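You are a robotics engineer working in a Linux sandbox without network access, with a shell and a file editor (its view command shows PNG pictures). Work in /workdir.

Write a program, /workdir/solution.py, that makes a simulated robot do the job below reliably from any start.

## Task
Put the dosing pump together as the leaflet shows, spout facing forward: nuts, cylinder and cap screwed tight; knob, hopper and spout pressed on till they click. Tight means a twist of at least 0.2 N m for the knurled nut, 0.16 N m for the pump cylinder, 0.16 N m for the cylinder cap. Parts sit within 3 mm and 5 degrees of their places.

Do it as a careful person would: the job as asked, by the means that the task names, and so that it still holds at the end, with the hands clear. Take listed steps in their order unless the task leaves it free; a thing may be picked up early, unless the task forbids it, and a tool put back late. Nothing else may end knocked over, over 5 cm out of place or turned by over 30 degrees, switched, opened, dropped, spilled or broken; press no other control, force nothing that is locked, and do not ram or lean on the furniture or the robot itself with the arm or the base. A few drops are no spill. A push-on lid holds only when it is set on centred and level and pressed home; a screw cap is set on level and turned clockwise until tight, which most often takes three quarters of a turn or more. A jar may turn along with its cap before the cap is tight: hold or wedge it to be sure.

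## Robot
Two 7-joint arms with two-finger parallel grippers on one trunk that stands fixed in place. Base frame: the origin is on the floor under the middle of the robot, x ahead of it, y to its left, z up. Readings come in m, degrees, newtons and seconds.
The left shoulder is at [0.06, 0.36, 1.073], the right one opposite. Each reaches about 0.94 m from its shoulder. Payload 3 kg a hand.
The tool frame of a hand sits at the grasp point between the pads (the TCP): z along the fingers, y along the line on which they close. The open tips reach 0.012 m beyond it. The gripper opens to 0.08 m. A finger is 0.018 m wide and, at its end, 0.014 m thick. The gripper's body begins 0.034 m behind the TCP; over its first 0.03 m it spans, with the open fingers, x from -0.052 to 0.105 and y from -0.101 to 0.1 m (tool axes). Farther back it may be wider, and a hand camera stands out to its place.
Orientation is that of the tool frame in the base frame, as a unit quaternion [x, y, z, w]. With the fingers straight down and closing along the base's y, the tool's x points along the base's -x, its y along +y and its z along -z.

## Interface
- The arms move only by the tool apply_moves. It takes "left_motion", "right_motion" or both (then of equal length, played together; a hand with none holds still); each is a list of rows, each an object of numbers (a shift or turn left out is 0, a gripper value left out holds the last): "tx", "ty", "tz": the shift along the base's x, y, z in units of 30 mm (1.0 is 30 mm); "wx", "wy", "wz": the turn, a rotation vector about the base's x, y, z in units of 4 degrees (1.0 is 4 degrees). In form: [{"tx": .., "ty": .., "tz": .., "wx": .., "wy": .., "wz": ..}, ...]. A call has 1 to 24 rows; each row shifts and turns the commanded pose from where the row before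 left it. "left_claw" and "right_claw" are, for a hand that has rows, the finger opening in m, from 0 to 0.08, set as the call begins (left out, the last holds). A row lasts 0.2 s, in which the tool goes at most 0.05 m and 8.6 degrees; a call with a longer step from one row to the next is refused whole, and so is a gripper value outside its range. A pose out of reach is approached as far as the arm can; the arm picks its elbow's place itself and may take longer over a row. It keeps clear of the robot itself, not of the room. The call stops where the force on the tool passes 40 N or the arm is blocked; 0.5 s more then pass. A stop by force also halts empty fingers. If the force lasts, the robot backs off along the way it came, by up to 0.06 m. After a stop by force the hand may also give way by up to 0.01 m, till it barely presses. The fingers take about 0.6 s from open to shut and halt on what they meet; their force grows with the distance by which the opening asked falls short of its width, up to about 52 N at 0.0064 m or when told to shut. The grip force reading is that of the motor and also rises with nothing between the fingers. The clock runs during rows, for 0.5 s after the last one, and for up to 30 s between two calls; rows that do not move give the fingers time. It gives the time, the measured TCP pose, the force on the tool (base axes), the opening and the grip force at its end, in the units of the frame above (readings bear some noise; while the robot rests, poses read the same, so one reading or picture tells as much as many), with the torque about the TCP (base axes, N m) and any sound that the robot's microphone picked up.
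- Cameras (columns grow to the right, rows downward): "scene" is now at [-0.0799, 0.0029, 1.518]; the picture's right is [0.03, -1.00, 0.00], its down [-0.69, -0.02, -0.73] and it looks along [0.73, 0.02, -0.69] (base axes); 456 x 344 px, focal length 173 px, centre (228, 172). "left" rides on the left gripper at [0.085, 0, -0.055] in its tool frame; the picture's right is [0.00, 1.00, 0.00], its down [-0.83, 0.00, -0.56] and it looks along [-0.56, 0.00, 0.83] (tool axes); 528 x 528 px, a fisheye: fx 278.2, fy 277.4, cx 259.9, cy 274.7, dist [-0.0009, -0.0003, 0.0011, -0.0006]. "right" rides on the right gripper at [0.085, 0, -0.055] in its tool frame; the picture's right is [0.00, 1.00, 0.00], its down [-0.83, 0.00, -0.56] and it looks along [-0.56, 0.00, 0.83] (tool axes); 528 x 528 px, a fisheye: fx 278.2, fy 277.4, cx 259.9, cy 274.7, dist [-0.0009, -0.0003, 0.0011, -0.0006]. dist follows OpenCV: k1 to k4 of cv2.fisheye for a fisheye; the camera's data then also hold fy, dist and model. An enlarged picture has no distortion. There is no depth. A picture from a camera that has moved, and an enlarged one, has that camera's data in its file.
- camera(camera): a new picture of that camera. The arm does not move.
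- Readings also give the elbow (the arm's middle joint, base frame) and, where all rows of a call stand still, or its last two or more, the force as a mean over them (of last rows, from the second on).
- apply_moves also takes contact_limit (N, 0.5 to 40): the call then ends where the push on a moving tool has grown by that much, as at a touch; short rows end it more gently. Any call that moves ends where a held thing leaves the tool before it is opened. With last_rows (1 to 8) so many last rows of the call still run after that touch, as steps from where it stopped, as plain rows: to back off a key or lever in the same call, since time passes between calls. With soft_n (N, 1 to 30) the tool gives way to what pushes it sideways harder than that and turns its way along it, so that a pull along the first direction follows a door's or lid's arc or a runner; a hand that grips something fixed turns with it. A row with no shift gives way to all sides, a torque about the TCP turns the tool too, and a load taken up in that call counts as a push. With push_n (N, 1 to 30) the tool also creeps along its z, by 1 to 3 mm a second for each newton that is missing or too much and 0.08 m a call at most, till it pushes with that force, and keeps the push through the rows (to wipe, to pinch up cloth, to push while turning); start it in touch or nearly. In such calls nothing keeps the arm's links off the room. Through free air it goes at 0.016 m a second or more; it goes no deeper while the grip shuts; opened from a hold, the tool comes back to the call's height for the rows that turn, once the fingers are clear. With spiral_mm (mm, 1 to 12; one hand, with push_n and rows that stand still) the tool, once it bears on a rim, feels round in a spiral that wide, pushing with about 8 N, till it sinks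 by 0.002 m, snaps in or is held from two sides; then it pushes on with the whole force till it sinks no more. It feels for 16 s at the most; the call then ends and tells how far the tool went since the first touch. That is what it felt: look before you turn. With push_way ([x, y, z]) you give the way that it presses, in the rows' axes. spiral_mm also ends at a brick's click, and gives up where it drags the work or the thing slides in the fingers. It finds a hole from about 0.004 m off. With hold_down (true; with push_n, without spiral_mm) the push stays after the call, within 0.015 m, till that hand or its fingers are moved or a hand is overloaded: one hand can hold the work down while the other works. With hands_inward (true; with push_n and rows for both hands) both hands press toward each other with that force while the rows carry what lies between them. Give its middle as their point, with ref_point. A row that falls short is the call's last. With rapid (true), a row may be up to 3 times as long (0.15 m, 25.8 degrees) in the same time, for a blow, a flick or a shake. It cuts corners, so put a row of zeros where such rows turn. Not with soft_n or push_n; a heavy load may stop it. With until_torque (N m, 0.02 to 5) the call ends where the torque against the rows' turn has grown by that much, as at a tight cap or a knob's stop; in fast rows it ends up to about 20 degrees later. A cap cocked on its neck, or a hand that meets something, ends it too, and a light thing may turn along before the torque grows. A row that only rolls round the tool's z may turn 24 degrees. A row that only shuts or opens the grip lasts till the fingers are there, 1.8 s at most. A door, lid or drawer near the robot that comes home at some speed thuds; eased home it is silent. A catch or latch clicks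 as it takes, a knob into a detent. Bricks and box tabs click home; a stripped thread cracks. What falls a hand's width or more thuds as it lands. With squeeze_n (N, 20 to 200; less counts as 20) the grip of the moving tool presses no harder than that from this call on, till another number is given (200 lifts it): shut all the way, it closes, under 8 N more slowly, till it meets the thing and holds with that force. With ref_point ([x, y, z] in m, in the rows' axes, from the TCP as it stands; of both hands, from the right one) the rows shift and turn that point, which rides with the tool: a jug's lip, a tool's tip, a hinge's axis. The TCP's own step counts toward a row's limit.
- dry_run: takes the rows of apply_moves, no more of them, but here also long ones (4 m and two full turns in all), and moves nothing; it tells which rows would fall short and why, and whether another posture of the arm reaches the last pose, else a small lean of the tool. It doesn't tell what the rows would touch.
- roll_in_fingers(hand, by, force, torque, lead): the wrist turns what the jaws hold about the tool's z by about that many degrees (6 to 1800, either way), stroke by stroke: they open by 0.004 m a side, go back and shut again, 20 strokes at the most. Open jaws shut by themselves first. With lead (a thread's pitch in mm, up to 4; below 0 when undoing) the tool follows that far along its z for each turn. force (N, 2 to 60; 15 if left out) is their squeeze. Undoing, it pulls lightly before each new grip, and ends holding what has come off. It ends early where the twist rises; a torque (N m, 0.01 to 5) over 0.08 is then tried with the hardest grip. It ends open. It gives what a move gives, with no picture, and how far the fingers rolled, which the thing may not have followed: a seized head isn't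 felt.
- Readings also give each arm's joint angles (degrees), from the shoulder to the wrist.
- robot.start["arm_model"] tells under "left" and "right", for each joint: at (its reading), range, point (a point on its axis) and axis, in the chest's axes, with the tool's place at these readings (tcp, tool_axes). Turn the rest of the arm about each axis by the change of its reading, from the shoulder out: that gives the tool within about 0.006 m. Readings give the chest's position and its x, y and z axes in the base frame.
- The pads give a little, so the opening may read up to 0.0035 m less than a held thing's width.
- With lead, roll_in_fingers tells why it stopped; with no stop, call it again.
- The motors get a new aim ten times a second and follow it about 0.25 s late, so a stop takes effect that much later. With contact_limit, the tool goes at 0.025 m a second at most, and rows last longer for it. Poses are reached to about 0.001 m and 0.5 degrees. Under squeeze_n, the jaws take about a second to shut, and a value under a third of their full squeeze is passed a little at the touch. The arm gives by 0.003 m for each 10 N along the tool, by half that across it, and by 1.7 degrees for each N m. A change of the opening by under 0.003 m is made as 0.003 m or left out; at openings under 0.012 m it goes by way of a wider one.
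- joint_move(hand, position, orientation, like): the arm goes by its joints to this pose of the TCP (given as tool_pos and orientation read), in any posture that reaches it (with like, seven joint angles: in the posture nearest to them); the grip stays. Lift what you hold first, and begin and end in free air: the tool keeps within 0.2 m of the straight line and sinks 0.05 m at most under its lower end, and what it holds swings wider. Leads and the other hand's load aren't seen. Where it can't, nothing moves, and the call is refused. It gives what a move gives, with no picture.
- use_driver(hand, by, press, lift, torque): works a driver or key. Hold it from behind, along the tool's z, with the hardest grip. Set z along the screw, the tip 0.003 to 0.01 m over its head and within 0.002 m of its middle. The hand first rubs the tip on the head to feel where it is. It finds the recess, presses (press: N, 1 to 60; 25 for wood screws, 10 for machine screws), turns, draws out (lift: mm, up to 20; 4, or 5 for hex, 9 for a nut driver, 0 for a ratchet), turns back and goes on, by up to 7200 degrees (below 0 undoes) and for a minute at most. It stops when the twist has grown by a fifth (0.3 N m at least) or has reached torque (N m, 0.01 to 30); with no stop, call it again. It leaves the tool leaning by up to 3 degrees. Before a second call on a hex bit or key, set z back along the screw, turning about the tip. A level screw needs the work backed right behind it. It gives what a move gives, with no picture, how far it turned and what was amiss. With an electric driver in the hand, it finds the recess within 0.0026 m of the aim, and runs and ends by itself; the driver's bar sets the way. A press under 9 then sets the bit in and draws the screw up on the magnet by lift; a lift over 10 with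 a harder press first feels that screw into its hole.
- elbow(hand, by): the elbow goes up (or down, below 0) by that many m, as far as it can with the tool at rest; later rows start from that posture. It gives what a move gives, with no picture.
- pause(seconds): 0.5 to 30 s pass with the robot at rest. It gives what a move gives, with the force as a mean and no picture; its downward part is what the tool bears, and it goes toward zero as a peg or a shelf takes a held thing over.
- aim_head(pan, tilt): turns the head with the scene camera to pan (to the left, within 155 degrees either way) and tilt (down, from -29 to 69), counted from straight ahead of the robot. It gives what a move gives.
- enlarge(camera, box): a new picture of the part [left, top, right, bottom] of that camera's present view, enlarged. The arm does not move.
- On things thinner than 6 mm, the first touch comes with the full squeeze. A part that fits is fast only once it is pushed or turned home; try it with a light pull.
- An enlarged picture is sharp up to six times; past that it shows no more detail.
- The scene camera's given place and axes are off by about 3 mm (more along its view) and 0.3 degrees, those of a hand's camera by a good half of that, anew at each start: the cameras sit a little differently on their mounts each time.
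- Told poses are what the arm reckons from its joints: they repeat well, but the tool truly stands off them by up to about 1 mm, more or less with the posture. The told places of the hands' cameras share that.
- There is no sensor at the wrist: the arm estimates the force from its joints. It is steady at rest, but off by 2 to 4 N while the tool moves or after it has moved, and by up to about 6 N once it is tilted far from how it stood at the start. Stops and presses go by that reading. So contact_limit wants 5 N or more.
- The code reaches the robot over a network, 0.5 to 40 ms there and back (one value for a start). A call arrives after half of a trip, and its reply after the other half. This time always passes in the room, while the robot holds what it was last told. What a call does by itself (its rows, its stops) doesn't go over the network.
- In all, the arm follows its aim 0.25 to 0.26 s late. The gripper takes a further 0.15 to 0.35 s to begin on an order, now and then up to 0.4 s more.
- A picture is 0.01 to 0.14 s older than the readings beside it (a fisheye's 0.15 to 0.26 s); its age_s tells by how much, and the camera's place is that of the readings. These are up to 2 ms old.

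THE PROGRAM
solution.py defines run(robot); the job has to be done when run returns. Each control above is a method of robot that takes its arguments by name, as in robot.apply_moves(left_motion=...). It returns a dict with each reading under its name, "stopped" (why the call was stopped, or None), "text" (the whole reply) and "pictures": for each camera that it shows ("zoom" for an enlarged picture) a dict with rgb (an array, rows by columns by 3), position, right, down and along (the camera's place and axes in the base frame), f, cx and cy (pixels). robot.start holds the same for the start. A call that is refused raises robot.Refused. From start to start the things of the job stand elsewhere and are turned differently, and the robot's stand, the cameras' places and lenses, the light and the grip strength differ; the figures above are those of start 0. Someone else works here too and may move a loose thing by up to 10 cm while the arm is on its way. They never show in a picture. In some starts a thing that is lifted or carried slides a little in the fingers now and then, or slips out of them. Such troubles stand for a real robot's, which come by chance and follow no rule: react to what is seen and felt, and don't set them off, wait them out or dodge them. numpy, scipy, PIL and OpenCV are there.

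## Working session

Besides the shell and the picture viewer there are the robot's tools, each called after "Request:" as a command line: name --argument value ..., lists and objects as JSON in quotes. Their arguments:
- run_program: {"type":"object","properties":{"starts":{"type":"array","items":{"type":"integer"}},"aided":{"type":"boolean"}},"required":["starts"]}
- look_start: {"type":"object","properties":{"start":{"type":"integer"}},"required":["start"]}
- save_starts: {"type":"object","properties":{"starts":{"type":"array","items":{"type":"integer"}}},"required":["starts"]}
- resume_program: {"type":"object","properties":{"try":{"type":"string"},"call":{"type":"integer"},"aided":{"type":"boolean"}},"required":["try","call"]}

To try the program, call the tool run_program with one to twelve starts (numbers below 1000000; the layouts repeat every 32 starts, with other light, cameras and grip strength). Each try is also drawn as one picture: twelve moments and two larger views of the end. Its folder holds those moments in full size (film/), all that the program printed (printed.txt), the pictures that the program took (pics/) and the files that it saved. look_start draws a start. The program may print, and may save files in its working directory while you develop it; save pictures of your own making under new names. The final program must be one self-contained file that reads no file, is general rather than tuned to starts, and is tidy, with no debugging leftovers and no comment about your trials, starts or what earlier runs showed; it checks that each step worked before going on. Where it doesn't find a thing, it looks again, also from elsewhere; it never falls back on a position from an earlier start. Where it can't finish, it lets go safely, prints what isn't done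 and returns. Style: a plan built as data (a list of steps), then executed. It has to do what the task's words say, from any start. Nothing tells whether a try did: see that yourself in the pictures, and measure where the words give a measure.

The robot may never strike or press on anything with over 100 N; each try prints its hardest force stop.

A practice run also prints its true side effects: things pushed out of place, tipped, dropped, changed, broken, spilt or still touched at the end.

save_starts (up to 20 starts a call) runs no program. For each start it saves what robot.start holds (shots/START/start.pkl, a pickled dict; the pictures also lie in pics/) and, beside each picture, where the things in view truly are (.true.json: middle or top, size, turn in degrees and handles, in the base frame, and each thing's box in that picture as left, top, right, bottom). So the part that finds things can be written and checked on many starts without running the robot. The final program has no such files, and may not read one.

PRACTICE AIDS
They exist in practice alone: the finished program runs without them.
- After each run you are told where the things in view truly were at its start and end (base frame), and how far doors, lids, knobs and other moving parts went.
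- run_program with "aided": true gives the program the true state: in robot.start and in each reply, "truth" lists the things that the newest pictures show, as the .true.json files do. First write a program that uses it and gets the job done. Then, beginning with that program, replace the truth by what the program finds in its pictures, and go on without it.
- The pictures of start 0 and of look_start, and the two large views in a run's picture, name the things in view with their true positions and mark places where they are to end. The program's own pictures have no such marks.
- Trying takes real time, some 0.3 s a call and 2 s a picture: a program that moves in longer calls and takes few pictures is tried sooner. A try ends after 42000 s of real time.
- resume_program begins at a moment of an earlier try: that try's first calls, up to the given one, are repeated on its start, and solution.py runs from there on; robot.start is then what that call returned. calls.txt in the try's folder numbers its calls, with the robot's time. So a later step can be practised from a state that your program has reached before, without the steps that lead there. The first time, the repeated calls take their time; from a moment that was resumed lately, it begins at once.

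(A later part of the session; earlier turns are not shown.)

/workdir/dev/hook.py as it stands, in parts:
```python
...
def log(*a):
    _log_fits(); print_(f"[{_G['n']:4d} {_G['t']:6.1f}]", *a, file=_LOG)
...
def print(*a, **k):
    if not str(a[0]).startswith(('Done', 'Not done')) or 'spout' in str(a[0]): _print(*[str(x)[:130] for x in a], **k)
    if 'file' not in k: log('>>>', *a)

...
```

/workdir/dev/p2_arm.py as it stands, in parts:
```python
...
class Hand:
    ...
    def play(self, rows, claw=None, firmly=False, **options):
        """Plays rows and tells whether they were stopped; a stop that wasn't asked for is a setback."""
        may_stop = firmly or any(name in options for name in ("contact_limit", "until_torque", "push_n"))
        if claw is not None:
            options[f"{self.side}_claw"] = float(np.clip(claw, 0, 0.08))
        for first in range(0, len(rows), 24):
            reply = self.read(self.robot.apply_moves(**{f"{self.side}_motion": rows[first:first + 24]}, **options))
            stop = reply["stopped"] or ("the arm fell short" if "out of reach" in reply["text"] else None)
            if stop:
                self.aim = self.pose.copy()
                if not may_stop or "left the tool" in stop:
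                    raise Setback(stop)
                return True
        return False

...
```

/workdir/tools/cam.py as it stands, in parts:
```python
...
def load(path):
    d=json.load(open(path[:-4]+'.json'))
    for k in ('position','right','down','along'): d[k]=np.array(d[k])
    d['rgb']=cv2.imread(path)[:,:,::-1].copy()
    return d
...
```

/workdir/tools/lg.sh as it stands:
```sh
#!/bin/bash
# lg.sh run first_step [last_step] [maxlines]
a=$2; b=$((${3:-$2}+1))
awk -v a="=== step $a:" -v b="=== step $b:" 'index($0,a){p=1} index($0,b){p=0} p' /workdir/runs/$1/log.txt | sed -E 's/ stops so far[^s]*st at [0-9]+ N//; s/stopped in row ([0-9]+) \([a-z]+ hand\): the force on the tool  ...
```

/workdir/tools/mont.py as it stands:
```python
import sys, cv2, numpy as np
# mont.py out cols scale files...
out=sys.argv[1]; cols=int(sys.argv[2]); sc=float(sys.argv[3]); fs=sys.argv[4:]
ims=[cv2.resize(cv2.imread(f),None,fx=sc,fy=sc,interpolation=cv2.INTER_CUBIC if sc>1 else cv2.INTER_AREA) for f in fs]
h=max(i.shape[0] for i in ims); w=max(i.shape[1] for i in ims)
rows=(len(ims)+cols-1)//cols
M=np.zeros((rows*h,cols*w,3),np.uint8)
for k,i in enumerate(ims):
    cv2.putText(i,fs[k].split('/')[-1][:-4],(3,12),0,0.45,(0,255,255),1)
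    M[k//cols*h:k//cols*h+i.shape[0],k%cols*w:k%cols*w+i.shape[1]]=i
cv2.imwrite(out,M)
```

```bash
cd /workdir; cp dev/p1_vision.py bak/p1_036.py; cp dev/p2_arm.py bak/p2_036.py; cp dev/p3_job.py bak/p3_036.py; W=190 tools/lg.sh 036_start30 16 16 60
```

```text
407 === step 16: setting the spout in on the OUT side and pressing it on   cpu 75 wall 1526
407 plan mount spout tilt 0 cost 11.7
408 R r19 dt6.0 claw: 0.0395 [811.7,-226.3,838.3] y136 l10 q7 -124 F [-1.3,0.3,-0.5] w38.8
p109 410 fit spout sup 0.82 col 0.96 at [814.6,-229.3,745.0] yaw 4.5 tilt 0.0 shift [-0.0,-0.0,-0.0] | err [1.3,0.2] z 1.0 yaw 1.5 tilt 1
410 R r1 dt1.1  [810.3,-226.1,823.9] y140 l10 q7 -128 F [-0.3,-0.8,0.3] w38.8
411 R r2 dt1.7 cl: 8 [809.6,-226.1,793.6] y139 l10 q7 -128 F [-1.4,0.7,-0.1] w38.8
412 R r2 dt1.3 sq: 40,claw: 0.0 [809.5,-226.1,793.5] y139 l10 q7 -128 F [-1.4,0.7,-0.1] w18.7
413 R r3 dt1.2  [810.1,-226.3,813.2] y139 l10 q7 -128 F [-1.1,0.3,-3.1] w18.7
414 R r21 dt4.7  [635.8,31.1,880.5] y49 l10 q7 -12 F [-1.8,0.0,-0.1] w18.7
p110 415 fit spout sup 0.67 col 1.00 at [632.2,26.5,832.0] yaw -87.0 tilt 1.5 shift [0.3,-0.0,-0.0] | err [1.3,-2.0] z 1.0 yaw 6.0
p111 417 fit stand sup 0.74 col 0.20 at [629.7,81.1,740.0] yaw -86.7 tilt 0.0 shift [1.3,-0.4,0.0] | err [1.7,1.1] z 0.0 yaw -0.7
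417 R r3 dt2.5  [637.0,31.1,859.3] y49 l8 q7 -12 F [0.7,0.2,-0.4] w18.7
418 R r2 dt1.5 cl: 9 [637.3,31.3,846.6] y49 l9 q7 -12 F [-0.4,-0.9,1.8] w18.7 STOP-contact r2
419 R r1 dt1.1 claw: 0.0287 [637.4,31.3,846.6] y49 l9 q7 -12 F [-0.4,-0.9,1.6] w28.6
420 R r4 dt1.4  [637.3,31.4,881.0] y49 l9 q7 -12 F [0.5,-0.4,1.2] w28.6
421 R r19 dt4.5 claw: 0.0025 [632.9,25.7,888.5] y135 l0 q7 -91 F [-0.8,0.0,-1.1] w3.4
p112 423 fit stand sup 0.79 col 0.63 at [628.4,81.0,739.9] yaw -86.5 tilt 0.0 shift [-1.3,-0.1,-0.1] | err [0.4,1.0] z -0.1 yaw -0.5
423 R r3 dt1.9  [632.1,26.2,865.6] y135 l0 q7 -90 F [-0.6,0.7,0.5] w3.4
424 R r1 dt1.5 cl: 8 [632.1,26.7,854.5] y135 l0 q7 -90 F [-1.5,0.0,0.0] w3.4 STOP-contact r1
425 R r1 dt0.8  [632.3,26.8,854.3] y135 l-0 q7 -90 F [-2.5,-0.4,6.2] w3.4
426 R r1 dt0.7  [632.1,26.5,853.3] y135 l-0 q7 -90 F [-4.1,-0.9,11.2] w3.4 heard: snap
427 R r4 dt1.3  [631.2,25.5,888.1] y135 l0 q7 -90 F [-0.4,0.4,-0.6] w3.4
p113 428 fit stand sup 0.78 col 0.54 at [628.6,81.0,740.0] yaw -86.4 tilt 0.0 shift [0.2,0.0,0.0] | err [0.6,1.0] z 0.0 yaw -0.4
p114 429 fit spout sup 0.79 col 0.97 at [631.9,26.4,795.5] yaw -84.5 tilt 0.4 shift [-0.0,0.3,-1.5] | err [-0.3,-2.6] z -1.5 yaw 9.5
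429 >>> Done: setting the spout in on the OUT side and pressing it on
430 R r18 dt5.5  [499.4,-420.5,999.6] y93 l0 q7 -103 F [-0.9,-0.2,-1.7] w3.4
430 end cpu 79 wall 1586
```

```bash
cd /workdir; for s in 8 13 1 28 30 23 12 3; do echo -n "$s: "; grep "=== step\|end cpu" runs/036_start$s/log.txt | sed -E 's/^\[ *[0-9]+ +([0-9]+)\..*/\1/' | awk 'NR>1{printf "%d ",$1-p} {p=$1}'; grep "end cpu" runs/036_start$s/log.txt | sed 's/.*end/ /'; done; grep -B3 -A3 "passed its limit" runs/036_start12/log.txt | cut -c1-200
```

```text
8: 23 122 29 21 24 18 24 28 59 142 125 63 21 71 40 44 50   cpu 94 wall 1604
13: 25 75 27 23 19 19 19 34 30 143 146 101 25 66 44 36 44   cpu 94 wall 1610
1: 24 25 29 34 19 18 18 34 32 526 195 75 23 71 33 32 42   cpu 76 wall 2321
28: 21 88 37 22 26 18 23 32 45 152 142 60 24 64 44 111 44   cpu 108 wall 1762
30: 24 87 38 23 18 24 21 28 38 142 134 65 24 66 31 34 39   cpu 79 wall 1586
23: 23 63 36 23 19 18 18 28 25 128 213 73 24 66 38 45 46   cpu 75 wall 1556
12: 22 47 29 18 22 25 17 23 26 143 152 71 30 75 40 37 48   cpu 71 wall 1565
3: 22 43 36 22 26 25 22 34 37 118 141 63 23 66 30 32 40   cpu 68 wall 1473
[ 346  736.3]   L apply r1 dt0.7  [646.8, 129.5, 939.0] y-50 l0 q7 -22 ez1.33 F [-1.2, -0.9, 15.7] w9.5
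[ 347  737.0]   L apply r1 dt0.7  [647.4, 129.0, 938.9] y-50 l0 q7 -22 ez1.33 F [-1.8, 0.1, 22.6] w9.5
[ 348  737.8]   L apply r1 dt0.8  [647.9, 128.7, 938.5] y-50 l1 q7 -22 ez1.33 F [-2.1, 0.2, 25.6] w9.5
[ 349  738.9]   L apply r2 dt1.1  [648.9, 129.1, 938.3] y-50 l1 q7 -22 ez1.33 F [-1.2, 0.2, 5.9] w9.5 heard: snap stops so far: 1, the hardest at 41 N stopped in row 2 (left hand): the force on the to
[ 350  740.2]   L apply r4 dt1.3  [648.5, 129.1, 972.7] y-50 l1 q7 -23 ez1.34 F [-1.0, 0.2, 0.6] w9.5 stops so far: 1, the hardest at 41 N
[ 351  740.2] picture 94 left closeup f874
[ 351  740.2]     fit stand sup 0.72 col 0.90 at [645.9, 129.7, 739.5] yaw 128.8 tilt 0.0 shift [-0.3, -0.1, -0.5] | err [-0.1, -0.3] z -0.5 yaw -0.2 tilt 0
```

```bash
cd /workdir; python3 tools/mont.py /tmp/m.png 3 1.0 runs/036_start30/v/109.jpg runs/036_start30/v/110.jpg runs/036_start30/v/114.jpg; for s in 8 13 1 28 23 12 3; do tools/lg.sh 036_start$s 16 | grep "fit spout" | sed -E 's/at \[[^]]*\]//; s/shift.*\| err//' | tr '\n' ';' | cut -c1-330; echo; done
```

```text
p112 436 fit spout sup 0.65 col 0.87  yaw 1.8 tilt 0.0  [-0.5,0.2] z 1.0 yaw -1.2 tilt 1;p113 442 fit spout sup 0.83 col 0.82  yaw 125.1 tilt 1.8  [0.2,-0.1] z 1.1 yaw -1.9 tilt 2;p117 463 fit spout sup 0.84 col 0.98  yaw 127.2 tilt 0.3  [-0.4,-0.0] z -0.0 yaw -0.8;

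p118 422 fit spout sup 0.78 col 0.98  yaw -16.6 tilt 0.0  [-0.1,-0.7] z 1.0 yaw 1.4 tilt 1;p119 427 fit spout sup 0.66 col 0.99  yaw -53.9 tilt 0.5  [0.2,2.6] z -1.4 yaw 1.1 tilt 1;p123 445 fit spout sup 0.74 col 0.92  yaw -53.4 tilt 0.8  [-0.9,0.1] z -0.8 yaw 0.6;

p108 412 fit spout sup 0.60 col 0.67  yaw -2.7 tilt 0.0  [-0.5,0.1] z 1.0 yaw -0.7 tilt 1;p109 418 fit spout sup 0.70 col 0.95  yaw 107.2 tilt 1.7  [-0.9,1.1] z -0.1 yaw -0.8 tilt 3;p113 434 fit spout sup 0.84 col 0.99  yaw 107.6 tilt 0.2  [-0.2,1.3] z -1.2 yaw -0.4;

p117 447 fit spout sup 0.69 col 1.00  yaw -12.2 tilt 0.0  [0.7,0.0] z 1.0 yaw 1.8 tilt 1;p118 452 fit spout sup 0.74 col 0.99  yaw -56.3 tilt 1.4  [0.2,0.8] z 0.7 yaw -0.3 tilt 1;p122 469 fit spout sup 0.78 col 1.00  yaw -54.2 tilt 0.3  [0.8,0.0] z -0.5 yaw -1.2;

p105 394 fit spout sup 0.79 col 0.91  yaw 0.9 tilt 0.0  [0.2,-0.2] z 1.0 yaw 0.9 tilt 1;p106 399 fit spout sup 0.74 col 1.00  yaw -55.1 tilt 2.0  [0.6,-0.5] z 1.1 yaw 0.9 tilt 2;p110 416 fit spout sup 0.82 col 0.98  yaw -58.7 tilt 0.4  [-0.7,0.3] z -0.4 yaw -0.7;

p102 381 fit spout sup 0.62 col 0.68  yaw 0.2 tilt 0.0  [-0.3,0.3] z 1.0 yaw -1.8 tilt 1;p103 387 fit spout sup 0.80 col 0.84  yaw 129.2 tilt 0.6  [0.1,-0.6] z 0.5 yaw -1.8;p107 405 fit spout sup 0.78 col 0.79  yaw 129.4 tilt 0.5  [0.7,0.2] z 0.1 yaw -0.6;

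p106 394 fit spout sup 0.74 col 1.00  yaw 5.6 tilt 0.0  [0.5,-0.2] z 1.0 yaw 1.6 tilt 1;p107 399 fit spout sup 0.81 col 1.00  yaw -37.0 tilt 2.0  [0.0,-0.1] z 1.3 yaw -1.0 tilt 1;p111 415 fit spout sup 0.76 col 0.94  yaw -36.3 tilt 0.2  [-0.5,0.1] z -0.2 yaw -1.3;
```

View /tmp/m.png

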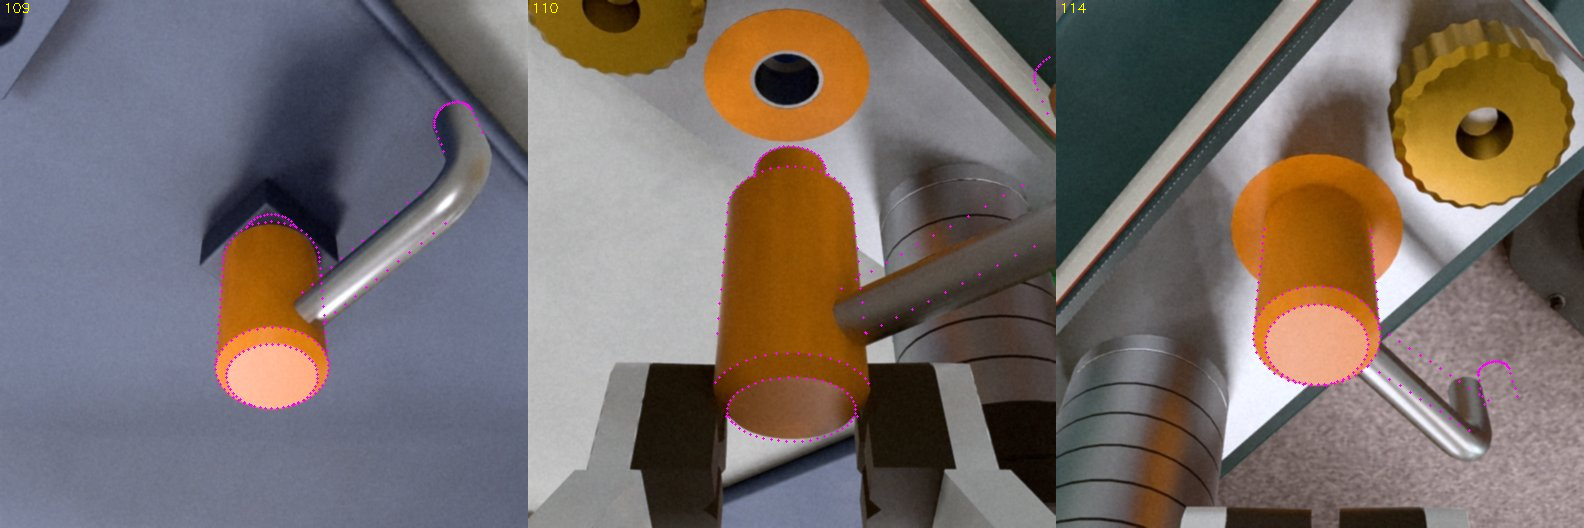

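```bash
cd /workdir; W=150 tools/lg.sh 036_start1 3 3 14; W=200 tools/lg.sh 036_start1 9 9 90 | sed -E 's/F \[/[/; s/until_torque/ut/; s/stopped in row ([0-9]+) \(right hand\): the torque grew.*/STOP-torque/'
```

```text
47 === step 3: setting the seat in on the IN side   cpu 23 wall 138
47 plan mount seat tilt 0 cost 0.6
48 L r17 dt4.7  [499.9,420.3,1000.0] y-37 l-0 q7 -44 F [0.7,0.8,-1.0] w58.0
49 R r14 dt3.3 claw: 0.044 [772.5,-202.7,811.8] y30 l0 q7 -13 F [-0.3,-0.5,-0.4] w44.0
p23 50 fit seat sup 0.04 at [779.0,-202.9,745.0] yaw 0.0 tilt 0.0 shift [5.9,0.3,0.0] | err [36.0,8.1] z -0.0 yaw 0.0
50 >>> Setback in setting the seat in on the IN side: the seat is not where it was
51 R r1 dt1.2 claw: 0.056 [772.4,-202.9,811.8] y30 l0 q7 -13 F [-0.4,-0.6,-0.5] w56.0
52 R r3 dt2.1 cl: 20 [772.4,-203.0,841.7] y30 l0 q7 -14 F [1.7,-2.0,-2.4] w56.0
53 R r8 dt2.1 claw: 0.08 [733.2,-203.2,1009.8] y-0 l-0 q7 14 F [0.4,0.8,-0.4] w80.0
p27 57 fit seat sup 0.86 col 0.99 at [771.1,-278.6,745.0] yaw 0.0 tilt 0.0 shift [-2.0,-0.4,-0.0] | err [1.1,1.4] z -0.0 yaw 0.0
57 plan mount seat tilt 0 cost 0.6
58 R r8 dt6.2 claw: 0.035 [744.3,-209.2,811.8] y-30 l0 q7 42 F [-1.4,1.3,0.4] w34.7
p28 60 fit seat sup 0.95 col 0.99 at [743.4,-209.7,743.8] yaw -14.0 tilt 0.5 shift [0.0,0.0,-0.0] | err [0.3,1.3] z -1.2 yaw 0.0
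60 R r1 dt1.2  [742.2,-208.3,811.6] y-30 l0 q7 42 F [0.6,0.0,-0.2] w34.7
168 === step 9: setting the nut in on the IN side and screwing it tight   cpu 40 wall 401
168 plan mount nut tilt 0 cost 0.1
169 L r17 dt5.6  [499.4,420.1,999.8] y-37 l-0 q7 -44 [2.3,0.3,1.2] w57.9
170 R r11 dt2.8 claw: 0.048 [702.4,-352.9,805.5] y-45 l-0 q7 41 [0.8,1.2,-0.6] w48.4
p66 172 fit nut sup 0.90 col 0.96 at [701.7,-353.3,745.0] yaw 0.0 tilt 0.0 shift [0.7,-0.2,0.0] | err [0.7,-0.3] z -0.0 yaw 0.0
172 R r1 dt0.9  [702.0,-353.1,791.7] y-45 l-0 q7 41 [-1.2,0.6,0.0] w48.4
173 R r2 dt1.7 cl: 8 [701.4,-353.2,760.5] y-45 l-0 q7 40 [1.2,-0.3,-0.1] w48.4
174 R r2 dt1.9 sq: 30,claw: 0.0 [701.5,-353.3,760.6] y-45 l-0 q7 40 [1.7,0.1,-0.2] w26.9
175 R r3 dt1.1  [701.5,-353.5,780.9] y-45 l-0 q7 40 [0.0,0.3,-2.0] w26.9
176 R r13 dt3.3  [723.7,-54.0,859.5] y-27 l-0 q7 51 [0.3,0.6,-1.2] w26.9
p67 177 fit nut sup 0.84 col 0.99 at [722.8,-53.6,843.9] yaw 18.1 tilt 0.3 shift [-1.0,0.5,-0.0] | err [-0.2,1.4] z -0.1 yaw 0.0
p68 179 fit stand sup 0.81 col 0.89 at [694.5,35.4,740.1] yaw 109.0 tilt 0.0 shift [-1.0,2.1,0.1] | err [-1.5,0.4] z 0.1 yaw 1.0
179 fit None sup 0.85 at [725.0,-52.6,819.0] yaw 109.0 tilt 0.0 shift [0.2,-0.1,-0.0] 
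179 R r3 dt2.0  [726.1,-53.0,838.1] y-26 l-0 q7 50 [-1.1,-0.9,0.3] w26.9
180 R r2 dt1.1 cl: 9 [725.7,-53.4,830.0] y-26 l-0 q7 50 [-0.8,-1.3,0.8] w26.7
181 R r1 dt0.9 claw: 0.0367 [725.6,-52.3,829.0] y-26 l-0 q7 50 [0.5,0.1,1.0] w36.7
182 R r4 dt1.3  [725.8,-52.1,864.3] y-26 l-0 q7 50 [-0.1,0.8,-1.0] w36.7
183 R r5 dt1.7 claw: 0.037 [724.5,-52.1,858.9] y-25 l-0 q7 50 [-0.6,-1.3,-0.2] w36.7
p69 185 fit stand sup 0.80 col 0.92 at [694.8,35.3,739.9] yaw 108.8 tilt 0.0 shift [0.3,-0.1,-0.1] | err [-1.2,0.3] z -0.1 yaw 0.8
185 R r1 dt1.1  [724.6,-51.9,849.1] y-25 l-0 q7 50 [-0.5,0.3,1.3] w36.7
186 R r3 dt1.2  [724.5,-52.5,823.8] y-25 l-0 q7 50 [-0.4,-0.1,-1.1] w36.7
187 R r11 dt2.7 claw: 0.037 [724.7,-52.3,824.0] y-158 l-0 q7 -159 [0.7,1.2,-0.3] w36.7
188 R r12 dt3.5 sq: 22,ut: 0.45,claw: 0.0 [725.3,-53.2,823.0] y-63 l0 q7 84 [2.8,-2.1,0.2] w27.6
189 R r12 dt3.3 claw: 0.037 [724.7,-51.9,824.1] y-158 l-0 q7 -159 [0.9,0.5,-0.4] w37.6
190 R r12 dt3.7 sq: 22,ut: 0.45,claw: 0.0 [725.1,-53.2,823.2] y-63 l0 q7 84 [0.6,-3.5,-0.7] w26.7
191 R r12 dt3.3 claw: 0.037 [724.7,-53.0,824.2] y-158 l-0 q7 -159 [-0.3,0.4,0.1] w36.7
192 R r12 dt3.7 sq: 22,ut: 0.45,claw: 0.0 [725.0,-53.1,822.9] y-63 l0 q7 84 [1.1,-3.8,-1.0] w27.3
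193 R r12 dt3.1 claw: 0.037 [724.5,-52.8,823.6] y-158 l-0 q7 -159 [0.0,-0.8,0.4] w37.3
194 R r12 dt4.1 sq: 22,ut: 0.45,claw: 0.0 [725.3,-53.4,823.4] y-63 l0 q7 84 [3.9,-2.0,-0.1] w27.3
195 R r12 dt3.5 claw: 0.037 [724.9,-52.5,823.8] y-158 l-0 q7 -159 [0.1,-1.7,0.4] w37.3
196 R r12 dt3.9 sq: 22,ut: 0.45,claw: 0.0 [725.2,-53.2,822.8] y-63 l0 q7 84 [0.5,-3.3,0.6] w26.1
197 R r12 dt3.1 claw: 0.037 [724.8,-52.3,824.1] y-158 l-0 q7 -159 [1.0,-0.8,-1.1] w37.1
198 R r12 dt3.8 sq: 22,ut: 0.45,claw: 0.0 [725.5,-54.3,823.3] y-63 l-0 q7 84 [2.9,-2.8,-0.7] w26.1
199 R r12 dt3.3 claw: 0.037 [724.6,-52.9,823.6] y-158 l-0 q7 -159 [-0.6,0.3,-0.6] w37.1
200 R r12 dt3.7 sq: 22,ut: 0.45,claw: 0.0 [725.3,-54.1,822.8] y-63 l-0 q7 84 [1.3,-2.9,0.5] w26.1
201 R r12 dt3.7 claw: 0.037 [724.9,-52.7,823.7] y-158 l0 q7 -159 [-1.8,-1.0,1.9] w37.1
202 R r12 dt4.1 sq: 22,ut: 0.45,claw: 0.0 [725.1,-53.9,822.3] y-63 l0 q7 84 [3.4,0.0,0.7] w26.1
203 R r12 dt3.4 claw: 0.037 [724.6,-52.4,824.1] y-158 l-0 q7 -159 [-0.5,0.3,-0.8] w37.1
204 R r12 dt4.6 sq: 22,ut: 0.45,claw: 0.0 [724.3,-52.1,823.8] y-63 l0 q7 84 [-0.4,-1.7,0.2] w27.3
205 R r12 dt3.3 claw: 0.037 [724.2,-52.6,824.4] y-158 l-0 q7 -159 [-1.0,-0.2,0.0] w37.2
206 R r12 dt6.0 sq: 22,ut: 0.45,claw: 0.0 [724.2,-52.2,823.8] y-62 l0 q7 84 [-1.6,-2.5,0.7] w27.2
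207 R r7 dt2.3 claw: 0.037 [724.4,-51.8,824.4] y66 l-0 q7 -33 [-0.1,-1.3,-1.2] w37.2
208 R roll_ r0 dt61.8 by: 900,force: 15,torque: 0.3,lead: 1.25 [724.8,-54.0,823.2] y24 l0 q7 4 [0.9,-1.8,-0.4] w41.4 fingers rolled: 398.0 strokes: 8
209 R roll_ r0 dt70.2 by: 900,force: 15,torque: 0.3,lead: 1.25 [724.4,-54.2,823.0] y30 l0 q7 -2 [0.5,0.0,-1.3] w41.0 fingers rolled: 529.0 strokes: 9
210 R roll_ r0 dt83.4 by: 900,force: 15,torque: 0.3,lead: 1.25 [722.7,-54.1,821.9] y-180 l0 q7 -141 [-0.5,-0.2,-1.0] w42.1 fingers rolled: 449.0 strokes: 10
211 R r4 dt1.3 claw: 0.037 [722.8,-54.2,861.9] y-180 l0 q7 -142 [-0.7,0.0,-1.1] w37.1
211 >>> Setback in setting the nut in on the IN side and screwing it tight: the nut didnt come tight
212 R r1 dt1.1 claw: 0.0491 [722.8,-54.2,861.9] y-180 l0 q7 -142 [0.2,-0.2,-0.9] w49.1
213 R r3 dt2.1 cl: 20 [722.5,-54.2,891.6] y-180 l0 q7 -142 [-0.3,0.3,-0.9] w49.1
214 R r5 dt1.7 claw: 0.037 [724.6,-52.2,858.8] y165 l-0 q7 -128 [-0.5,1.1,-0.1] w37.1
p70 216 fit stand sup 0.72 col 0.41 at [694.4,34.9,739.4] yaw 108.0 tilt 0.0 shift [-0.4,-0.4,-0.6] | err [-1.6,0.9] z -0.6 yaw 0.0
216 R r1 dt1.1  [723.4,-53.6,848.5] y165 l-0 q7 -128 [-0.8,-0.8,1.8] w37.1
217 R r3 dt1.2  [722.8,-53.1,823.2] y165 l-0 q7 -127 [-1.3,-0.4,1.9] w37.1
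218 R r2 dt0.9  [723.2,-53.2,824.4] y165 l-0 q7 -127 [-1.2,-1.1,0.7] w37.1
219 R r4 dt1.3 claw: 0.037 [723.4,-54.3,824.3] y-144 l-0 q7 -174 [-0.4,-0.8,-0.2] w37.1
220 R r12 dt4.9 sq: 22,ut: 0.45,claw: 0.0 [723.3,-54.6,824.3] y-49 l-0 q7 68 [-1.0,-3.6,0.1] w26.6
221 R r12 dt3.3 claw: 0.037 [723.5,-53.2,824.6] y-144 l-0 q7 -174 [0.4,0.2,-0.2] w36.6
222 R r12 dt5.1 sq: 22,ut: 0.45,claw: 0.0 [722.9,-54.8,824.2] y-49 l0 q7 68 [-2.6,-2.1,0.3] w26.7
223 R r12 dt3.3 claw: 0.037 [723.9,-54.4,825.0] y-144 l-0 q7 -174 [-0.1,-0.3,-0.7] w36.7
224 R r12 dt5.7 sq: 22,ut: 0.45,claw: 0.0 [723.0,-54.6,824.3] y-49 l0 q7 68 [-2.4,-2.5,0.3] w26.7
225 R r12 dt3.3 claw: 0.037 [722.6,-53.0,824.5] y-144 l-0 q7 -174 [-0.8,1.1,0.0] w36.6
226 R r12 dt4.9 sq: 22,ut: 0.45,claw: 0.0 [723.1,-55.3,824.4] y-49 l-0 q7 69 [-4.1,-5.1,1.5] w26.8
227 R r12 dt3.5 claw: 0.037 [723.6,-53.9,824.3] y-144 l-0 q7 -174 [-0.9,-0.8,0.6] w36.7
228 R r12 dt4.9 sq: 22,ut: 0.45,claw: 0.0 [723.1,-56.0,824.3] y-49 l0 q7 69 [-4.1,-4.0,0.6] w26.7
229 R r12 dt3.8 claw: 0.037 [723.9,-54.1,824.7] y-144 l-0 q7 -173 [0.2,1.0,0.5] w36.7
230 R r12 dt4.3 sq: 22,ut: 0.45,claw: 0.0 [723.5,-56.6,824.8] y-49 l0 q7 69 [-3.4,-4.6,-0.2] w26.9
231 R r12 dt3.5 claw: 0.037 [723.3,-53.9,824.4] y-144 l0 q7 -173 [0.7,1.1,-1.4] w36.9
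232 R r12 dt5.7 sq: 22,ut: 0.45,claw: 0.0 [722.8,-55.9,824.3] y-49 l0 q7 69 [-3.4,-6.0,1.2] w26.9
233 R r12 dt3.8 claw: 0.037 [722.8,-53.4,824.8] y-144 l-0 q7 -173 [0.7,0.8,0.1] w36.9
234 R r12 dt5.1 sq: 22,ut: 0.45,claw: 0.0 [723.1,-56.4,824.3] y-49 l-0 q7 69 [-4.8,-7.6,1.9] w26.9
235 R r12 dt3.7 claw: 0.037 [723.4,-54.5,824.0] y-144 l-0 q7 -173 [-1.2,0.2,0.7] w36.9
236 R r12 dt4.2 sq: 22,ut: 0.45,claw: 0.0 [723.5,-57.6,824.9] y-49 l-0 q7 69 [-1.8,-6.9,-1.2] w26.8
237 R r12 dt3.5 claw: 0.037 [723.3,-53.2,824.5] y-144 l-0 q7 -173 [0.3,0.3,-0.3] w36.9
238 R r12 dt5.2 sq: 22,ut: 0.45,claw: 0.0 [723.1,-56.9,824.7] y-49 l-0 q7 69 [-5.3,-7.8,2.0] w26.8
239 R r6 dt2.6 claw: 0.037 [723.2,-53.5,824.6] y66 l-0 q7 -34 [-0.8,0.0,-0.7] w36.9
240 R roll_ r0 dt66.3 by: 900,force: 15,torque: 0.3,lead: 1.25 [720.4,-55.1,823.1] y19 l1 q7 8 [-1.6,1.3,0.3] w42.5 fingers rolled: 588.0 strokes: 8
241 R roll_ r0 dt45.4 by: 900,force: 15,torque: 0.3,lead: 1.25 [720.6,-55.3,823.4] y83 l0 q7 -50 [0.2,0.5,0.6] w41.4 fingers rolled: 176.0 strokes: 6 stopped: the twist at the wrist rose to the torq
242 R r4 dt1.3 claw: 0.037 [720.9,-55.5,862.8] y83 l0 q7 -51 [-0.8,-1.5,-0.8] w37.4
p71 243 fit stand sup 0.73 col 0.75 at [693.5,34.3,739.4] yaw 106.6 tilt 0.0 shift [-0.9,-0.5,-0.6] | err [-0.5,1.3] z -0.6 yaw -0.4
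p72 244 fit nut sup 0.85 col 1.00 at [720.9,-55.7,807.0] yaw 16.6 tilt 0.1 shift [0.8,-0.9,0.0] | err [-0.1,0.3] z 0.0 yaw 0.0
244 >>> Done: setting the nut in on the IN side and screwing it tight
```

```bash
cd /workdir; cat > tools/screw.py <<'E'
# per screwing step: z at the end of each closed stroke, duration, and the roll calls
import sys,re,glob
for run in sorted(glob.glob(f'/workdir/runs/{sys.argv[1]}*')):
    step=None; out={}
    for l in open(run+'/log.txt'):
        m=re.search(r'=== step (\d+)',l)
        if m: step=int(m[1])
        if step not in map(int,sys.argv[2:]): continue
        m=re.search(r'([LR]) apply r\d+ dt([\d.]+) .*until_torque.*?\[([-\d.]+), ([-\d.]+), ([-\d.]+)\].* w([\d.]+)(.*)',l)
        if m: out.setdefault(step,[m[1]]).append(f"{float(m[5])%10:.1f}/{float(m[2]):.0f}"+('!' if 'torque grew' in m[7] else ''))
        m=re.search(r'roll_ r0 dt([\d.]+).*rolled: ([-\d.]+) strokes: (\d+)(.*)',l)
        if m: out.setdefault(step,[]).append(f"[{float(m[1]):.0f}s {float(m[2]):.0f}d {m[3]}{'!' if 'torque asked' in l or 'rose' in l else ''}]")
    for k,v in out.items(): print(run[-7:],k,*v)
E
python3 tools/screw.py 036 9 10; python3 tools/screw.py 036 11 13
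python3 - <<'E'
import pickle
for n in (69,70,71):
    d=pickle.load(open(f'/workdir/runs/036_start1/v/{n:03d}.pkl','rb'))
    print(n,[(t['name'],t['centre'],t['yaw'],t.get('tilt')) for t in d['truth'] if any(k in t['name'] for k in ('nut','cover','stand'))])
E
ls runs/036_start1; sed -n 205,212p runs/036_start1/calls.txt | cut -c1-250
```

```text
_start1 9 R 3.0/4 3.2/4 2.9/4 3.4/4 2.8/4 3.3/4 2.8/4 2.3/4 3.8/5 3.8/6 [62s 398d 8] [70s 529d 9] [83s 449d 10] 4.3/5 4.2/5 4.3/6 4.4/5 4.3/5 4.8/4 4.3/6 4.3/5 4.9/4 4.7/5 [66s 588d 8] [45s 176d 6!]
_start1 10 R 3.5/4 2.7/4 3.2/4 3.4/5 4.9/4 4.4/4 3.4/5 3.0/4 4.6/5 4.4/6 [87s 832d 9!]
start12 9 R 3.0/4 3.5/5 3.2/6 3.5/5 3.0/5 3.8/4 4.6/4 3.4/6 3.9/2! [41s 302d 5!]
start12 10 R 3.1/5 3.7/4 3.4/4 3.1/5 3.4/4 3.1/4 3.1/4 2.7/4 3.7/6 3.3/5 [46s 215d 7!]
start13 9 R 3.2/4 2.8/4 3.0/4 3.4/4 2.8/4 2.9/4 3.0/4 3.0/4 3.6/3! [46s 207d 7!]
start13 10 R 3.5/5 3.4/4 3.4/4 3.3/4 3.0/4 3.4/5 3.3/4 3.4/4 3.5/2! [55s 539d 6!]
start23 9 R 2.7/5 2.9/4 4.2/4 2.8/5 2.8/4 3.8/4 3.1/4 4.3/4 4.9/6 4.6/5 [16s 56d 2!]
start23 10 R 2.9/4 3.3/4 4.3/4 4.0/4 4.1/4 3.1/4 4.3/4 3.9/4 4.8/6 3.9/5 [67s 871d 7] [41s 216d 4!]
start28 9 R 3.0/4 3.3/4 3.6/4 3.7/5 3.0/4 3.6/4 3.3/6 3.1/4 4.6/4 4.4/4 [45s 180d 6!]
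start28 10 R 3.3/5 3.4/5 2.8/4 2.7/4 2.4/4 3.5/4 3.1/4 3.3/4 3.8/4 3.6/6 [39s 235d 6!]
_start3 9 R 3.5/4 3.4/4 3.2/4 3.1/4 3.7/4 3.5/5 3.3/4 3.0/4 3.9/4 4.0/5 [12s 2d 2!]
_start3 10 R 3.2/4 3.5/4 3.6/4 3.2/4 3.5/5 3.3/4 4.0/4 3.0/5 4.1/6 3.8/5 [35s 155d 5!]
start30 9 R 4.0/4 3.9/4 2.9/4 3.7/4 3.2/4 3.2/4 3.3/4 4.2/4 4.1/5 4.4/5 [36s 192d 5!]
start30 10 R 3.3/4 3.1/4 3.0/4 3.2/4 3.5/4 2.9/4 3.5/4 3.1/4 4.0/5 4.0/5 [29s 194d 4!]
_start8 9 R 2.9/4 3.4/4 2.9/4 3.0/4 3.2/4 3.2/4 3.4/4 2.8/4 4.2/5 4.0/6 [37s 233d 5!]
_start8 10 R 2.9/4 2.8/4 3.0/4 3.1/4 3.1/4 3.3/4 2.4/4 3.1/4 3.7/4! [34s 118d 5!]
_start1 11 R 6.4/4 6.4/6 8.1/5 8.0/5 [13s 2d 2!]
_start1 13 R 2.9/4 2.6/4 4.4/5 4.0/2! [14s 12d 2!]
start12 11 R 6.3/5 6.3/4 8.2/5 8.0/2! [14s 2d 2!]
start12 13 R 1.8/5 2.8/4 4.0/5 3.7/2! [14s 2d 2!]
start13 11 R 6.6/4 6.7/4 8.2/4 8.3/2! [15s 27d 2!]
start13 13 R 2.3/4 2.5/4 4.2/4! [13s 1d 2!]
start23 11 R 6.4/4 6.2/4 8.5/4 8.0/2! [14s 18d 2!]
start23 13 R 2.4/4 2.5/5 4.2/4! [14s 1d 2!]
start28 11 R 6.7/4 6.0/4 7.8/5! [12s 1d 2!]
start28 13 R 3.1/4 2.5/4 3.9/4! [13s 2d 2!]
_start3 11 R 6.3/5 6.6/4 7.7/4! [13s 2d 2!]
_start3 13 R 2.5/4 3.6/4 5.0/4! [14s 2d 2!]
start30 11 R 6.4/4 6.6/4 7.5/4! [13s 2d 2!]
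start30 13 R 2.6/4 2.3/5 4.0/3! [14s 11d 2!]
_start8 11 R 6.3/5 6.4/4 7.5/4! [13s 2d 2!]
_start8 13 L 1.9/5 2.5/4 3.0/4! [13s 2d 2!]
69 [('pump stand', [0.696, 0.035, 0.78], 108.0, 0), ('valve cover', [0.695, 0.035, 0.797], 108.0, 0), ('knurled nut', [0.725, -0.054, 0.824], -70.0, 0), ('knurled nut', [0.767, -0.356, 0.754], -92.0, 0)]
70 [('pump stand', [0.696, 0.034, 0.78], 108.0, 0), ('valve cover', [0.695, 0.034, 0.797], 108.0, 0), ('knurled nut', [0.724, -0.055, 0.816], -89.0, 0), ('knurled nut', [0.767, -0.356, 0.754], -92.0, 0)]
71 [('pump stand', [0.694, 0.033, 0.78], 107.0, 0), ('valve cover', [0.693, 0.033, 0.797], 107.0, 0), ('knurled nut', [0.721, -0.056, 0.816], -93.0, 0), ('knurled nut', [0.767, -0.356, 0.754], -92.0, 0)]
calls.txt
film
film.png
log.txt
pics
printed.txt
s00.pkl
s01.pkl
s02.pkl
s03.pkl
s04.pkl
s05.pkl
s06.pkl
s07.pkl
s08.pkl
s09.pkl
s10.pkl
s11.pkl
s12.pkl
s13.pkl
s14.pkl
s15.pkl
s16.pkl
solution.py
v
205 328.2 s apply_moves
206 334.2 s apply_moves
207 336.5 s apply_moves
208 398.3 s roll_in_fingers
209 468.5 s roll_in_fingers
210 551.9 s roll_in_fingers
211 553.2 s apply_moves
212 554.3 s apply_moves
```

```bash
cd /workdir; cat > tools/tight.py <<'E'
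# turn of each screwed part against the stand, beyond whole turns, from its release to the check
import sys,re,glob,pickle,numpy as np
for run in sorted(glob.glob(f'/workdir/runs/{sys.argv[1]}*')):
    step=None; pics={}
    for l in open(run+'/log.txt'):
        m=re.search(r'=== step (\d+)',l)
        if m: step=int(m[1]); screwing=False
        if 'until_torque' in l or 'roll_' in l: screwing=True
        m=re.search(r'picture (\d+)',l)
        if m and step in (9,10,11,13):
            if not screwing: pics[step]=[int(m[1])]
            else: pics[step].append(int(m[1]))
    out=run[-7:]
    for step,ns in pics.items():
        vals=[]
        for n in ns:
            d=pickle.load(open(f'{run}/v/{n:03d}.pkl','rb')); T=d['truth']; S=d['state']['stand']
            u={9:-.093,10:.093}.get(step,0); at=S[:2,3]+u*S[:2,0]
            k={9:'nut',10:'nut',11:'pump cylinder',13:'cap'}[step]
            t=min((t for t in T if k in t['name']),key=lambda t:np.hypot(*(t['centre'][:2]-at)),default=None); s=[t for t in T if 'stand' in t['name']]
            if t and s: vals.append(t['yaw']-s[0]['yaw'])
        out+=f' | {step}: '+' '.join(f'{(vals[0]-v+180)%360-180:.0f}' for v in dict.fromkeys(vals[1:]))
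    print(out)
E
python3 tools/tight.py 036; python3 tools/tight.py 033; python3 tools/tight.py 032
```

```text
_start1 | 9: 19 22 | 10: 16 | 11: 1 | 13: -10
start12 | 9: 15 | 10: 15 | 11: -2 | 13: -7
start13 | 9: 15 | 10: 21 | 11: -8 | 13: 6
start23 | 9: 15 | 10: 21 | 11: 1 | 13: -5
start28 | 9: 19 | 10: 21 | 11: -1 | 13: 1
_start3 | 9: 17 | 10: 22 | 11: -6 | 13: -2
start30 | 9: 17 | 10: 19 | 11: 0 | 13: -13
_start8 | 9: 20 | 10: 19 | 11: 0 | 13: -13
_start1 | 9: 18 | 10: 18 | 11: 3
start13
start25 | 9: 20 | 10: 21 | 11: 1 | 13: -4
_start8
start10 | 9: 19 | 10: 20 | 11: -5
_start4 | 9: 16 | 10: 20 | 11: -7
_start6 | 9: 17 | 10: 19 | 11: -5
_start9 | 9: 21 | 10: 22 | 11: 0
```

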